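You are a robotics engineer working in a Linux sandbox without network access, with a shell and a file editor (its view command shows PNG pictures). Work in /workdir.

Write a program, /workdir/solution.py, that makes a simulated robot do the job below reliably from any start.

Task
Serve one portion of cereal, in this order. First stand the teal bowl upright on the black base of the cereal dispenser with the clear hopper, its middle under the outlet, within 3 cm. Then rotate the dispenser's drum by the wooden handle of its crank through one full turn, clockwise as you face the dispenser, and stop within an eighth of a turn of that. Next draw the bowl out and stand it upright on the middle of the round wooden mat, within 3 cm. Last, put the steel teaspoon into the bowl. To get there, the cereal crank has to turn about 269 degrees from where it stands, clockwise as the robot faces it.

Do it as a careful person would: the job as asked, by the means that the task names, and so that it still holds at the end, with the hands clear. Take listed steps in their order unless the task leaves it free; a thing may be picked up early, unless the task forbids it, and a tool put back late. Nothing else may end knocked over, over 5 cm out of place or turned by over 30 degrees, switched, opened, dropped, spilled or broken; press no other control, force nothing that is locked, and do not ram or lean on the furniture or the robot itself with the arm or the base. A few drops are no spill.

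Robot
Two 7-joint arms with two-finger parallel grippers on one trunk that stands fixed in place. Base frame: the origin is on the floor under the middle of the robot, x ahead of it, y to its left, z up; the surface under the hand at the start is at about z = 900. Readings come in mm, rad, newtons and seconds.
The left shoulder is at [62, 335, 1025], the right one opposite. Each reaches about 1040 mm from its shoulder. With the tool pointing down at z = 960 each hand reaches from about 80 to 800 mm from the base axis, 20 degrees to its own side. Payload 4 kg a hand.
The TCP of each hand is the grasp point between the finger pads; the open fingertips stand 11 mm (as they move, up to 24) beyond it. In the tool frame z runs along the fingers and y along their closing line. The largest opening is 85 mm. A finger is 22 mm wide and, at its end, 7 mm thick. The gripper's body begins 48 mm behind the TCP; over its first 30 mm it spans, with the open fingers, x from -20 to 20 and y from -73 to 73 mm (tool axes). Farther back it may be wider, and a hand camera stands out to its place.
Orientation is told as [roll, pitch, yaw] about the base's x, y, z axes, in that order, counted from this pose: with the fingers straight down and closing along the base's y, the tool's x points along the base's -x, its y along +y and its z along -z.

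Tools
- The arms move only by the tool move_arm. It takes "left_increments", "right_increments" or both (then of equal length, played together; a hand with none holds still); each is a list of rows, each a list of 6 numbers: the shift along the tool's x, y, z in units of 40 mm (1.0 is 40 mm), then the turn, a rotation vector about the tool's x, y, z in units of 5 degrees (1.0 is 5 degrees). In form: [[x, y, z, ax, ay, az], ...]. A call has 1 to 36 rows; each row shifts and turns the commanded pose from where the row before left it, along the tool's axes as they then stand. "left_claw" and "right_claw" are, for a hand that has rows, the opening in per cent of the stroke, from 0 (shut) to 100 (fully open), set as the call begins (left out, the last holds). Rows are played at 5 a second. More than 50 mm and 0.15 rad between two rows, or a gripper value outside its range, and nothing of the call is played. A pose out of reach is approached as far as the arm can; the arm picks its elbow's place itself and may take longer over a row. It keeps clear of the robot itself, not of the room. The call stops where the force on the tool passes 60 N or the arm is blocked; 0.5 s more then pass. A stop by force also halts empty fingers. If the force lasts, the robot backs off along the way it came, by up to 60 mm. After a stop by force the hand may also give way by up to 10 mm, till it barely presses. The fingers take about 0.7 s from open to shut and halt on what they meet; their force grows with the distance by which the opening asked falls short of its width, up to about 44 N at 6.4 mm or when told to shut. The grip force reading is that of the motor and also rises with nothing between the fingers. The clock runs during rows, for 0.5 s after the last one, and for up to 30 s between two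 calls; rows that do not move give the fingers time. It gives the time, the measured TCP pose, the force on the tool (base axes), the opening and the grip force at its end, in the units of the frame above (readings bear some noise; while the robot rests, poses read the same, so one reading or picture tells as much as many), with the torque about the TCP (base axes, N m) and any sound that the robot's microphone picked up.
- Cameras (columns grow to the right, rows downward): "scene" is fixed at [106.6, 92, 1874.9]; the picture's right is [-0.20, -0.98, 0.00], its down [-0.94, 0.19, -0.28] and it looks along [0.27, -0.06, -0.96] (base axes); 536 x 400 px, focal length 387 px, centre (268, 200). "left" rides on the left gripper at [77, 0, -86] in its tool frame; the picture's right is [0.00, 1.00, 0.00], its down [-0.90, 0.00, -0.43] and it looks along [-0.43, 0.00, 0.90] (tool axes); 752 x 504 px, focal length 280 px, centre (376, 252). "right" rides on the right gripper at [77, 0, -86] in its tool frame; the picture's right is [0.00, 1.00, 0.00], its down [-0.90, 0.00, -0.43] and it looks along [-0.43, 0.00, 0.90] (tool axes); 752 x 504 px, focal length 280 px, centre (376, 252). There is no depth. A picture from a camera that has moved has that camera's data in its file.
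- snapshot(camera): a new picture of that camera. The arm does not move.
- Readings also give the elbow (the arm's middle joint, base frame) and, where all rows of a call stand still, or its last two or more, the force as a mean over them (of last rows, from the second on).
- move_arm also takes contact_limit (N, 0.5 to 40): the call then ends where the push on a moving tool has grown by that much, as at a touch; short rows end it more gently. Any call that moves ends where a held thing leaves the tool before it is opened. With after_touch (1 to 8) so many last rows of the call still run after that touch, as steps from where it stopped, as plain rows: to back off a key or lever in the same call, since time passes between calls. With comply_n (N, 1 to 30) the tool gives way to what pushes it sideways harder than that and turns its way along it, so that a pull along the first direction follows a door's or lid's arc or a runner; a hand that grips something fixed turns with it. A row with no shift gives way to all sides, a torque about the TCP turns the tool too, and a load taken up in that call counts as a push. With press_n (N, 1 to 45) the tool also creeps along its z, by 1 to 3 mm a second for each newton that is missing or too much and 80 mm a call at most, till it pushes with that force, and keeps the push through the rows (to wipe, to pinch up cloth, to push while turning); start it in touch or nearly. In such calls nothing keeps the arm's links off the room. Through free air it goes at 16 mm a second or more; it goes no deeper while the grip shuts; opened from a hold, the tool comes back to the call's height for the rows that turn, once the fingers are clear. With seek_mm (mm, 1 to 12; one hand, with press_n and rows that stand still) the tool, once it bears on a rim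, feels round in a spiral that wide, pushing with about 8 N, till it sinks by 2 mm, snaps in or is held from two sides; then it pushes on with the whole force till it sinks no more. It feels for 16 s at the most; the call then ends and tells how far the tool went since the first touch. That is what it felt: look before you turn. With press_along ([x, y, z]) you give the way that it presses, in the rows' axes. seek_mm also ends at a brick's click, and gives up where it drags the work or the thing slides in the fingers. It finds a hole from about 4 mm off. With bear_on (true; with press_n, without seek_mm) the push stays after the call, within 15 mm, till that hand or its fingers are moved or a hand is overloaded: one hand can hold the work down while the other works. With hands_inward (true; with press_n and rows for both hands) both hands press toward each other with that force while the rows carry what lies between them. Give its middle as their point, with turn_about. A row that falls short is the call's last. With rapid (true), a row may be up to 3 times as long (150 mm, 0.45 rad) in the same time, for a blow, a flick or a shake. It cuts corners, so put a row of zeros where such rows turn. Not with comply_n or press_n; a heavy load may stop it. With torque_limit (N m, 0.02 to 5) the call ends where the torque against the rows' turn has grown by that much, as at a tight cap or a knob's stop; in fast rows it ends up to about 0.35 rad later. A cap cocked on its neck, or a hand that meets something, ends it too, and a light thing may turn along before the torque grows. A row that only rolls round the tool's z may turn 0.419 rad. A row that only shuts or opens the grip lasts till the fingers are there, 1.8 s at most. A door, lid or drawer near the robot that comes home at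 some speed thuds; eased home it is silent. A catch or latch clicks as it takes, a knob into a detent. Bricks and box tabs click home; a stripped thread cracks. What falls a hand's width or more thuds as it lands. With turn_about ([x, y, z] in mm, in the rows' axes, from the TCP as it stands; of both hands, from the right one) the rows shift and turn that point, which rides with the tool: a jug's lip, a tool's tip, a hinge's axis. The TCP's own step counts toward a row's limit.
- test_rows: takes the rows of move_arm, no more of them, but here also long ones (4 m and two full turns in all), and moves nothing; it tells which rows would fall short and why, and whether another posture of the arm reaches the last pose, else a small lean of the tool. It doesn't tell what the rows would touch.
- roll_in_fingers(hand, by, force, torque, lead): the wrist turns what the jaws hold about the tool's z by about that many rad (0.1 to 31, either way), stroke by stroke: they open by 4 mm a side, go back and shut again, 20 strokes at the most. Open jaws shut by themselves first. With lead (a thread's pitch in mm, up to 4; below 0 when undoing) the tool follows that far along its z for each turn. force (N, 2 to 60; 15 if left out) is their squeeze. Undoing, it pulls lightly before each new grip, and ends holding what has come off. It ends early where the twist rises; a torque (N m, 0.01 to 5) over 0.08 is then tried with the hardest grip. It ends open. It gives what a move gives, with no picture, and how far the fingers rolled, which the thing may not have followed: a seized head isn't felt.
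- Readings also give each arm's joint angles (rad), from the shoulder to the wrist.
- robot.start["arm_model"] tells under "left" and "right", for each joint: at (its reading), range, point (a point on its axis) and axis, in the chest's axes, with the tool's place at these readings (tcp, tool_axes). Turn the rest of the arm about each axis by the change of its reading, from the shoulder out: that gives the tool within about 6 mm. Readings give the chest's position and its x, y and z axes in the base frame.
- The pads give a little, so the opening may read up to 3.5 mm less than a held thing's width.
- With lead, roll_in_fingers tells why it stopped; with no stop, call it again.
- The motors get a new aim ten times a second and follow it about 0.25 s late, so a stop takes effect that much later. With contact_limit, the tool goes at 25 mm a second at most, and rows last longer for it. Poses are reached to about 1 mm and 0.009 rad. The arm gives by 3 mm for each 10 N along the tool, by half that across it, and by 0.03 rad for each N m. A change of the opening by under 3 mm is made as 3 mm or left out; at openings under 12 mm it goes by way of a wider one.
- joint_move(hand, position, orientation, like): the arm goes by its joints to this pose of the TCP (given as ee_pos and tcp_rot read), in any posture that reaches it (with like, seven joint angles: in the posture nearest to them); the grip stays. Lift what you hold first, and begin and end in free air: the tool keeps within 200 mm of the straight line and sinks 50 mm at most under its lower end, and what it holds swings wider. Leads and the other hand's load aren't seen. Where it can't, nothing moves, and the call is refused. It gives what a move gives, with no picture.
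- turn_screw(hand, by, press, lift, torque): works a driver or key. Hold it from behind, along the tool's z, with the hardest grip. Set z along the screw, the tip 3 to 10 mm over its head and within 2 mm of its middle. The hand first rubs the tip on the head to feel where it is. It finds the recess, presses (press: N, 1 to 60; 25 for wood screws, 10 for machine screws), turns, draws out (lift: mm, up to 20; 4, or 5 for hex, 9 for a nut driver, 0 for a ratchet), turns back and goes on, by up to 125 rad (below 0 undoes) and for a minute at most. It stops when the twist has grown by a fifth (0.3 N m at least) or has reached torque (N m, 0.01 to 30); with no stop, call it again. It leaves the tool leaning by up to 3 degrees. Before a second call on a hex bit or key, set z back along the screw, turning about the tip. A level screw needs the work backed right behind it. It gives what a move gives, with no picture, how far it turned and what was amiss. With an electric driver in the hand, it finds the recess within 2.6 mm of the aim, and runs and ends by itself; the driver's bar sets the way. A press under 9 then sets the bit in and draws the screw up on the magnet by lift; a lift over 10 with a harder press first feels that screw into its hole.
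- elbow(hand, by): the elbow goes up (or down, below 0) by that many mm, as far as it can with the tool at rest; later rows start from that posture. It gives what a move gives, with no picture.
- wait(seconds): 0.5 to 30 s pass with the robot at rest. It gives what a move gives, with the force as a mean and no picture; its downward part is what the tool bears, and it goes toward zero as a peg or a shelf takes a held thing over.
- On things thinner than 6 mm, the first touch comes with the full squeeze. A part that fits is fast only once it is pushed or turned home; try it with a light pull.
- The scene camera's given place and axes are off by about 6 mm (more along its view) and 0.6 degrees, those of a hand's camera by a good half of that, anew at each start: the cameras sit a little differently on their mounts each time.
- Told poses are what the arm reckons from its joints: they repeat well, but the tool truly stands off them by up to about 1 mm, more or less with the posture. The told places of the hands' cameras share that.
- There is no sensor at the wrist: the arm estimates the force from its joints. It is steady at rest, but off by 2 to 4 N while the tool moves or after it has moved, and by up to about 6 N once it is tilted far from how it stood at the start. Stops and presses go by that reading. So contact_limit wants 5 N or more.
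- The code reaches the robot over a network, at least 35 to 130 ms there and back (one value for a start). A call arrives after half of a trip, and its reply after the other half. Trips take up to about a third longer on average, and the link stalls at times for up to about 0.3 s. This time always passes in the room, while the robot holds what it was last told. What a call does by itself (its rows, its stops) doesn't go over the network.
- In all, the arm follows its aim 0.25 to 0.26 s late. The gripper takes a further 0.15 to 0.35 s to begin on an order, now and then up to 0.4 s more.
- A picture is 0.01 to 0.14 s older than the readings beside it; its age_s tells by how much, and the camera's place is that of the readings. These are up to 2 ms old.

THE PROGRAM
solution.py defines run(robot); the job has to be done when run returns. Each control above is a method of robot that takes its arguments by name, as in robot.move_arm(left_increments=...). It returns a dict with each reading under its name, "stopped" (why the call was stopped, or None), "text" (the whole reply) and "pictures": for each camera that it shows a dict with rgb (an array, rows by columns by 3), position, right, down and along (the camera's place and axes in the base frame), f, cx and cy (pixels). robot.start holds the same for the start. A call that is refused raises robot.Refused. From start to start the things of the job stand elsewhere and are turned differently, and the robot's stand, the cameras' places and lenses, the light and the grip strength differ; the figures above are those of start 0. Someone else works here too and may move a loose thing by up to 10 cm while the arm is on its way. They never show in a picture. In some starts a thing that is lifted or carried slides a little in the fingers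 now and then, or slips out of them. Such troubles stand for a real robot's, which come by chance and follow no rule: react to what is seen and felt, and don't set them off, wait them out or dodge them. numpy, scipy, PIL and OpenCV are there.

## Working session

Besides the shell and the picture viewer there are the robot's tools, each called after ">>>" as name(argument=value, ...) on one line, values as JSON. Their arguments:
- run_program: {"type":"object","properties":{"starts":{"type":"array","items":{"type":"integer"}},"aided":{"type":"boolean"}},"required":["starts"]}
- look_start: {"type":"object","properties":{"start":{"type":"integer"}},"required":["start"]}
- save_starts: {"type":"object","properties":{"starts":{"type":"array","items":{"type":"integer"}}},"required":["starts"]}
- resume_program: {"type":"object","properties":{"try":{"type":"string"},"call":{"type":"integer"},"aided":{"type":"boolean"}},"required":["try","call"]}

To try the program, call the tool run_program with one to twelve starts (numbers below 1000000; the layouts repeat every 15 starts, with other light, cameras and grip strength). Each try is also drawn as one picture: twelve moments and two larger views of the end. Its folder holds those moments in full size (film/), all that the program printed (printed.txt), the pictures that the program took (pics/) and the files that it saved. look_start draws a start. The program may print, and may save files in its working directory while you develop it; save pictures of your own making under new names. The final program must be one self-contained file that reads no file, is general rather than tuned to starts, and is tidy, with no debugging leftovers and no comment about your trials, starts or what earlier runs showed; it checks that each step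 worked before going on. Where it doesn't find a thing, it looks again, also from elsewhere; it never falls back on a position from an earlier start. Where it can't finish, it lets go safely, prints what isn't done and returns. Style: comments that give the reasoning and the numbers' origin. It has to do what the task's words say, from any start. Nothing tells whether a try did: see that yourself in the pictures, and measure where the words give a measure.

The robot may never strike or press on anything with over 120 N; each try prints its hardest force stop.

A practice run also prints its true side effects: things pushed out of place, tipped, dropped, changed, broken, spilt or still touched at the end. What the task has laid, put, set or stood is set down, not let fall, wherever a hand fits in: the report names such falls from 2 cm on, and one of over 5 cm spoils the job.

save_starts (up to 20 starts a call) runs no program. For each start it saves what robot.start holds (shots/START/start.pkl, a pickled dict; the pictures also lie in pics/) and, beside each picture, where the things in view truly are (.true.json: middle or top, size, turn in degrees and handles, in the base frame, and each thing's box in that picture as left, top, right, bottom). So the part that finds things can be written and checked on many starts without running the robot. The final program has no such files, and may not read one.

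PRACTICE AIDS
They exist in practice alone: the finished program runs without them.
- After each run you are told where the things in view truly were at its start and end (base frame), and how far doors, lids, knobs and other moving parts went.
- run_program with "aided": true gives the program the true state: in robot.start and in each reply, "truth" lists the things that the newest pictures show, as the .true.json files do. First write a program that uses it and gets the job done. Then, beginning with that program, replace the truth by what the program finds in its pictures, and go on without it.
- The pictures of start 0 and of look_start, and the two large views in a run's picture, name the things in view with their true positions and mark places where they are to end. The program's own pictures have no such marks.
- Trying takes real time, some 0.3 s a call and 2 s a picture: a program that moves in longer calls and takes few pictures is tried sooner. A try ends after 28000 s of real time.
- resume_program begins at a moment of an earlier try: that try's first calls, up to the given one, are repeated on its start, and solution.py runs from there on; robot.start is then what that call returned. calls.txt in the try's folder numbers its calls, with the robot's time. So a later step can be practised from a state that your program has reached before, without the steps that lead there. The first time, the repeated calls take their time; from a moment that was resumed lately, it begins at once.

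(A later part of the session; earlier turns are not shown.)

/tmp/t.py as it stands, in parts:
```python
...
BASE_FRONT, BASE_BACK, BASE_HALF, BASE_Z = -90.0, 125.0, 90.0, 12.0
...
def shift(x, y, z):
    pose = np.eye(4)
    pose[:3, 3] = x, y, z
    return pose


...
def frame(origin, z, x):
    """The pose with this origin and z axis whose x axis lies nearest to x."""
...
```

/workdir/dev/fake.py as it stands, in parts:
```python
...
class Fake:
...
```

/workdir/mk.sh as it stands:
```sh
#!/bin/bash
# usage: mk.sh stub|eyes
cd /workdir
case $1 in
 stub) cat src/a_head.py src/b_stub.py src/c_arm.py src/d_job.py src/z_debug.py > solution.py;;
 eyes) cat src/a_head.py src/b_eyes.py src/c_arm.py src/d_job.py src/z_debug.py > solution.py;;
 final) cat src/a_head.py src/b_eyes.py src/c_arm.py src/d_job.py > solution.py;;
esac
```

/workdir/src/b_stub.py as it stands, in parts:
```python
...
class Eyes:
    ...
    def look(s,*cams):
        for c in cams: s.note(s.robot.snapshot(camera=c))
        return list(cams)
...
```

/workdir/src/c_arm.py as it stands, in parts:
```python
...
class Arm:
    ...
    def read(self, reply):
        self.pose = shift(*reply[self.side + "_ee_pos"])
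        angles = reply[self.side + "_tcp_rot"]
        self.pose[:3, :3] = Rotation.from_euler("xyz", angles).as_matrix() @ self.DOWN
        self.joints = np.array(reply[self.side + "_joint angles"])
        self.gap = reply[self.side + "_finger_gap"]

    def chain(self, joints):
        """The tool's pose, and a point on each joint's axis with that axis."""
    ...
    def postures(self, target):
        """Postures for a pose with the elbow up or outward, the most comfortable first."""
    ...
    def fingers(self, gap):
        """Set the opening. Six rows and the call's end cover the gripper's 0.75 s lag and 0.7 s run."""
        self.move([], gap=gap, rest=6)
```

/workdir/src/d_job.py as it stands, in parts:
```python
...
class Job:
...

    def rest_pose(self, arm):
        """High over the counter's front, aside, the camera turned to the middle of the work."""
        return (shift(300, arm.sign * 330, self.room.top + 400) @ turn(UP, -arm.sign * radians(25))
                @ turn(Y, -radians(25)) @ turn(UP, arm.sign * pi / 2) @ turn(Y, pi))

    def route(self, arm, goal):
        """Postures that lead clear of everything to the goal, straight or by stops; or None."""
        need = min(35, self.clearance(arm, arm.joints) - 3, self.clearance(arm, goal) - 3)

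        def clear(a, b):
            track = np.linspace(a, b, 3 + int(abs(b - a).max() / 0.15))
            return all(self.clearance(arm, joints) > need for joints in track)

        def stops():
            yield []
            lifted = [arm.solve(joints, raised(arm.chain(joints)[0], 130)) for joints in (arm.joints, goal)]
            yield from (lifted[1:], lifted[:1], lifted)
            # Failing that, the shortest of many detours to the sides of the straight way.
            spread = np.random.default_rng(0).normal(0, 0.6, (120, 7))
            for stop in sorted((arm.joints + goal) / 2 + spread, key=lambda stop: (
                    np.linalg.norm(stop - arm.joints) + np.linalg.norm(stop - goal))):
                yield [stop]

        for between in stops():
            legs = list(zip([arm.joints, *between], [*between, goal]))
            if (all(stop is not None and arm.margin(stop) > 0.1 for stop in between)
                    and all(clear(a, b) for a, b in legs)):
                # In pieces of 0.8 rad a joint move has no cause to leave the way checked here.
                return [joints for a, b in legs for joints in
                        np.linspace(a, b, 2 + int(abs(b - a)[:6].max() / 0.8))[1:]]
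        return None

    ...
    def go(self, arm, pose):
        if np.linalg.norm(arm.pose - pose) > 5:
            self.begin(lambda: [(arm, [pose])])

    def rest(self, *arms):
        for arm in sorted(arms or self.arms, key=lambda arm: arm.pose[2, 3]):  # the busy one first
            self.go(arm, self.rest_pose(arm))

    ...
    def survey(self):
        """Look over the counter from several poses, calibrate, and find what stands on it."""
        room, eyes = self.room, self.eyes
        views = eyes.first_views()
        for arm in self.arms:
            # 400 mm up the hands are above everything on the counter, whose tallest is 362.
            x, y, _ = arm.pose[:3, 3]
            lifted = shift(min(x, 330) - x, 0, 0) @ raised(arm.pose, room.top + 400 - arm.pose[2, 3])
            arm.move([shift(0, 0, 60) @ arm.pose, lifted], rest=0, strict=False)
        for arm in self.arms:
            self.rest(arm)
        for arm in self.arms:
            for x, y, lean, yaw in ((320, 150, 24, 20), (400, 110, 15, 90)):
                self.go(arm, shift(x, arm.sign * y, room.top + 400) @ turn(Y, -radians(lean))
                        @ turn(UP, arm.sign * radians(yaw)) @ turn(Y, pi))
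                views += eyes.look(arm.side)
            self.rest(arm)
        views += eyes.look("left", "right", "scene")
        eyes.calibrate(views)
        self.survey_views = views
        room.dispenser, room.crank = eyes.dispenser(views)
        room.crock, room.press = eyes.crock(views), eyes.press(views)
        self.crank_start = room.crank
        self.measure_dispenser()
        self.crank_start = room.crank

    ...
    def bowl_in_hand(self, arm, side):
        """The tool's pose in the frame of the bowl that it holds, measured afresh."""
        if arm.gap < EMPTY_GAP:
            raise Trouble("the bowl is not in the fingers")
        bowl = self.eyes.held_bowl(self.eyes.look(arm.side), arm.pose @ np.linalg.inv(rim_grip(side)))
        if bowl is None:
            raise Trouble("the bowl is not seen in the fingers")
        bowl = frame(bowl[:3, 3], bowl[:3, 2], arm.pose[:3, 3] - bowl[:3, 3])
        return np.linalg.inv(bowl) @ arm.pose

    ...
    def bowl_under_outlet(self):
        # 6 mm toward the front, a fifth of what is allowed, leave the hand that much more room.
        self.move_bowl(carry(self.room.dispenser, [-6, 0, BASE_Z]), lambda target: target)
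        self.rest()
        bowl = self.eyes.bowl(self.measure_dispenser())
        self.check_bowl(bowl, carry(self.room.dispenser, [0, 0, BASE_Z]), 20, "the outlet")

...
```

View /workdir/pics/m.png

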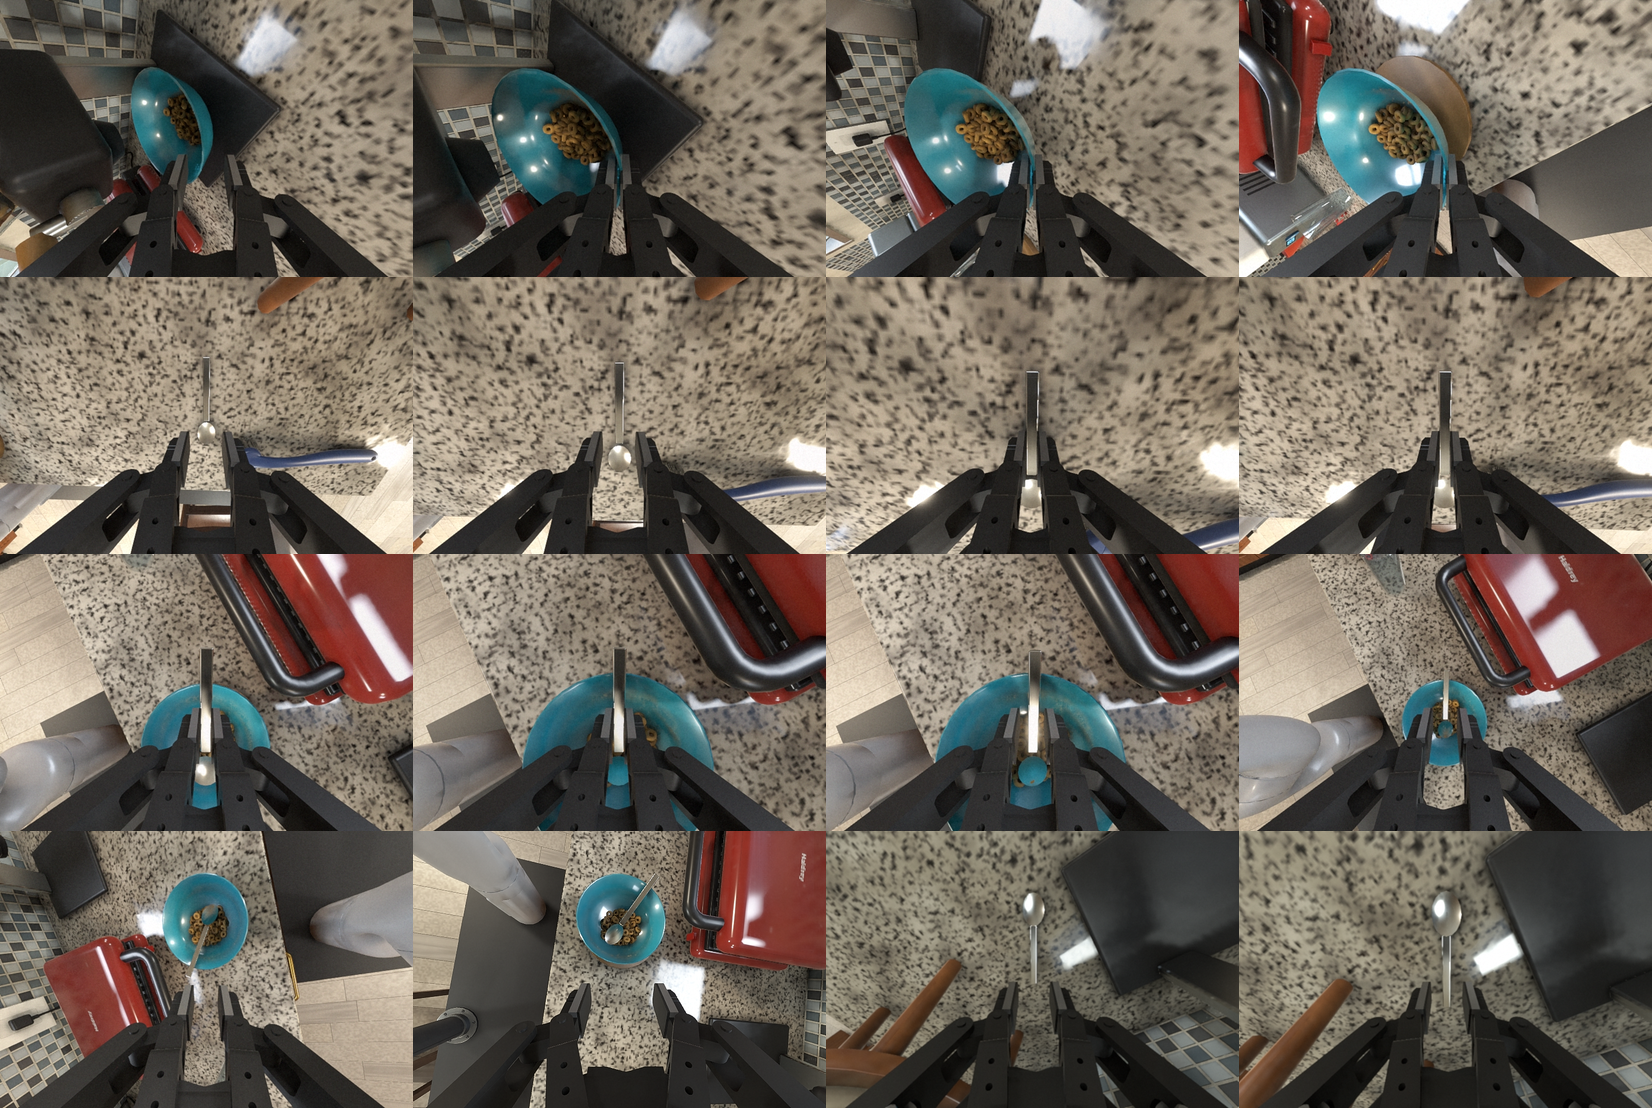

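```bash
cd /workdir; python3 - <<'E'
s=open('src/d_job.py').read()
old=s[s.index("    def rest_pose("):s.index("    def route(")]
new='''    def rest_pose(self, arm):
        """High over the counter's front and aside, the camera outside and looking in."""
        return frame((310, arm.sign * 290, self.room.top + 400), (0.38, -arm.sign * 0.28, -1), arm.sign * Y)

'''
s=s.replace(old,new)
old=s[s.index("        for arm in self.arms:\n            self.rest(arm)\n        for arm in self.arms:\n            for x, y, lean"):s.index("                self.go(arm, shift(x, arm.sign * y")]
new='''        self.rest(self.arms[1])
        for arm in self.arms:
            for x, y, lean, yaw in ((400, 110, 15, 90), (320, 150, 24, 10)):
'''
s=s.replace(old,new)
s=s.replace("[-6, 0, BASE_Z]), lambda target: target)","[-6, 0, BASE_Z]), lambda target: self.eyes.look('left', 'right', 'scene') and target)")
s=s.replace("            self.eyes.look(arm.side)\n            arm.fingers(20)\n            self.eyes.look(arm.side)\n","")
open('src/d_job.py','w').write(s)
E
./mk.sh stub; python3 - <<'E'
import sys; sys.argv=['x']
exec(open('/workdir/dev/fake.py').read()); globals().update({k:v for k,v in G.items() if not k.startswith('__')})
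j=Job(Fake(0))
for a in j.arms:
    for q in a.postures(j.rest_pose(a))[:5]: print(a.side,q.round(2),a.chain(q)[1][[3,5]].round().tolist())
E
(timeout 560 python3 dev/fake.py 0 1 2 3 4 5 6 7 8 9 10 11 12 13 14) 2>&1 | sed 's/np.float64//g' | grep -v "^The" | paste -sd' ' | sed 's/== /\n/g; s/  */ /g; s/\.0//g'; grep joint_move /tmp/log.txt | head -20 | sed 's/.*begin//; s/ t .*real//; s/F.*gap//' | cut -c1-150
```

```text
left [-0.11 -0.31  0.06  1.37  2.84 -1.76  1.68] [[-69.0, 321.0, 1425.0], [202.0, 363.0, 1580.0]]
left [-0.11 -0.31  0.06  1.37 -0.3   1.76 -1.46] [[-69.0, 321.0, 1425.0], [202.0, 362.0, 1580.0]]
left [ 0.49 -0.35  0.32  1.37 -0.09  1.71 -1.72] [[-63.0, 402.0, 1421.0], [204.0, 361.0, 1581.0]]
left [-0.82 -0.34 -0.26  1.37  2.62 -1.88  1.97] [[-40.0, 230.0, 1421.0], [199.0, 361.0, 1579.0]]
left [-0.82 -0.34 -0.26  1.37 -0.52  1.88 -1.18] [[-40.0, 230.0, 1421.0], [199.0, 361.0, 1579.0]]
right [-0.12 -0.31  0.06  1.37  2.84 -1.76  1.68] [[-69.0, -321.0, 1425.0], [201.0, -363.0, 1580.0]]
right [-0.12 -0.31  0.06  1.37 -0.3   1.76 -1.46] [[-69.0, -321.0, 1425.0], [201.0, -363.0, 1580.0]]
right [-0.82 -0.34 -0.26  1.37  2.62 -1.88  1.97] [[-40.0, -230.0, 1421.0], [199.0, -361.0, 1579.0]]
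right [ 0.48 -0.35  0.31  1.37 -0.09  1.71 -1.72] [[-64.0, -402.0, 1421.0], [204.0, -362.0, 1581.0]]
right [-0.82 -0.34 -0.26  1.37 -0.52  1.88 -1.17] [[-40.0, -230.0, 1421.0], [199.0, -361.0, 1579.0]]

0 right [1, [-180, 0], [-210, 16], None] 0.3s right [0] 0.3s left [1, [-150, 16], [-140, 0], None] 0.1s left [((0), (1)), 62, None] 0.7s Done. 3.2 s 69 swings 
1 right [1, [-200, 0], [-210, 16], None] 0.1s left [-65] 0.4s left [-1, [-150, 16], [-140, 0], None] 4s left [((0), (1)), -179, None] 0.1s Done. 6.7 s 94 swings 
2 right [1, [-180, 0], [-210, 16], None] 0.1s left [-65] 0.7s left [1, [-150, 16], [-140, 0], (-350, 110, 0)] 0.4s left [((0), (1)), 226, None] 0.2s Done. 3 s 83 swings 
3 right [1, [-180, 0], [-210, 16], None] 0.1s left [-65] 0.8s left [1, [-210, 16], [-180, 0], None] 0.1s right [((0), (-1)), -20, None] 0.1s Done. 2.5 s 71 swings 
4 right [1, [-180, 0], [-210, 16], None] 0.1s left [-65] 0.7s left [1, [-210, 16], [-180, 0], None] 0.1s right [((0), (-1)), -32, (-220, (-170.17951558539923), 0)] 0.9s Done. 3.1 s 80 swings 
5 right [1, [-200, 0], [-210, 16], None] 0.1s left [-65] 0.3s left [1, [-150, 16], [-120, 0], (-310, 110, 0)] 0.7s left [((0), (1)), -122, None] 0.1s Done. 3 s 92 swings 
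6 left [1, [135, 0], [105, 16], None] 0.1s right [0] 0.3s left [-1, [165, 16], [135, 0], None] 0s right [((12), (-1)), -299, None] 0.3s Done. 1.9 s 78 swings 
7 right [1, [-180, 0], [-210, 16], None] 0.1s left [-65] 0.5s right [1, [-210, 16], [-180, 0], (-310, 110, 0)] 0.5s left [((0), (1)), -101, None] 0.1s Done. 2.9 s 100 swings 
8 right [1, [-200, 0], [-210, 16], None] 0.1s left [-65] 0.4s right [1, [-210, 16], [-180, 0], None] 0.2s right [((0), (1)), 144, None] 0.2s Done. 2.6 s 89 swings 
9 right [1, [-200, 0], [-210, 16], None] 0s left [-65] 0.3s left [1, [-150, 16], [-140, 0], None] 0.1s right [((0), (1)), -231, None] 0.2s Done. 2.3 s 98 swings 
10 right [1, [-180, 0], [-210, 16], None] 0.1s left [-65] 0.4s left [1, [-150, 16], [-140, 0], (-310, 110, 0)] 0.2s right [((0), (1)), -234, (-220, (-164.52671151375483), 0)] 0.5s Done. 2.5 s 98 swings 
11 right [-1, [-180, 0], [-210, 16], None] 0s left [-65] 0.6s right [1, [-210, 16], [-180, 0], None] 0.2s right [((0), (1)), 91, None] 0.1s Done. 2.7 s 78 swings 
12 right [1, [-180, 0], [-210, 16], None] 0.1s left [-65] 0.7s right [1, [-210, 16], [-180, 0], None] 0.4s right [((0), (1)), 52, None] 0.1s Done. 2.7 s 66 swings 
13 right [1, [-180, 0], [-210, 16], None] 0.1s left [-65] 0.4s left [1, [-150, 16], [-160, 0], None] 0.2s left [((12), (-1)), -73, None] 0.2s Done. 2.3 s 74 swings 
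14 left [1, [-180, 0], [-210, 16], None] 0s right [0] 0.1s left [1, [-210, 16], [-180, 0], None] 0.1s right [((0), (1)), 47, (-280, (-359.7378285357782), 0)] 0.1s Done. 1.6 s 61 swings
 right 0 [309.9, -290.0, 1300.0]  85.2 q [-0.1, -0.3, 0.1, 1.4, -0.3, 1.8, -1.4] dq 0.00 
 left 0 [400.0, 110.1, 1300.0]  85.2 q [0.6, 0.2, -0.2, 0.9, 0.2, 1.9, 0.9] dq 0.00 
 left 0 [319.9, 150.0, 1300.0]  85.2 q [1.2, -0.1, 0.2, 1.2, 0.4, 1.8, 2.1] dq 0.00 
 left 0 [318.7, 239.9, 1285.7]  85.2 q [0.5, -0.2, 0.1, 1.3, 0.0, 1.8, 0.3] dq 0.00 
 left 0 [310.0, 290.0, 1300.0]  85.2 q [-0.1, -0.3, 0.1, 1.4, -0.3, 1.8, -1.4] dq 0.00 
 right 0 [400.0, -110.0, 1300.0]  85.2 q [0.6, 0.2, -0.2, 0.9, 0.2, 1.9, 0.9] dq 0.00 
 right 0 [319.9, -150.0, 1300.0]  85.2 q [1.2, -0.1, 0.2, 1.2, 0.4, 1.8, 2.1] dq 0.00 
 right 0 [318.8, -239.9, 1285.7]  85.2 q [0.5, -0.2, 0.1, 1.3, 0.0, 1.8, 0.3] dq 0.00 
 right 0 [309.9, -290.0, 1300.0]  85.2 q [-0.1, -0.3, 0.1, 1.4, -0.3, 1.8, -1.4] dq 0.00 
 left 0 [497.8, 193.9, 1228.2]  85.2 q [0.6, -0.0, 0.5, 1.4, -0.3, 1.3, -1.9] dq 0.00 
 left 0 [571.0, 0.1, 1162.6]  85.2 q [1.3, 0.3, 1.0, 1.5, -0.4, 0.8, -2.3] dq 0.00 
 left 0 [497.8, 193.9, 1228.2]  85.2 q [0.6, -0.0, 0.5, 1.4, -0.3, 1.3, -1.9] dq 0.00 
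 left 0 [310.0, 290.0, 1300.0]  85.2 q [-0.1, -0.3, 0.1, 1.4, -0.3, 1.8, -1.4] dq 0.00 
 right 0 [472.9, -232.2, 1230.3]  85.2 q [-0.1, -0.1, -0.2, 1.5, -0.1, 1.2, -1.9] dq 0.00 
 right 0 [571.0, -106.2, 1163.0]  85.2 q [-0.0, 0.1, -0.4, 1.6, 0.0, 0.7, -2.4] dq 0.00 
 right 0 [472.9, -232.2, 1230.3]  85.2 q [-0.1, -0.1, -0.2, 1.5, -0.1, 1.2, -1.9] dq 0.00 
 right 0 [309.9, -290.0, 1300.0]  85.2 q [-0.1, -0.3, 0.1, 1.4, -0.3, 1.8, -1.4] dq 0.00 
 left 0 [405.7, 53.1, 1078.8]  85.2 q [0.6, 0.1, -0.4, 1.7, 0.5, 1.1, 0.4] dq 0.00 
 left 0 [514.9, 251.9, 1168.4]  30.0 q [0.0, 0.0, -0.2, 1.6, 0.1, 1.1, -0.2] dq 0.00 
 left 0 [310.0, 290.0, 1300.0]  30.0 q [-0.1, -0.3, 0.1, 1.4, -0.3, 1.8, -1.4] dq 0.00 
```

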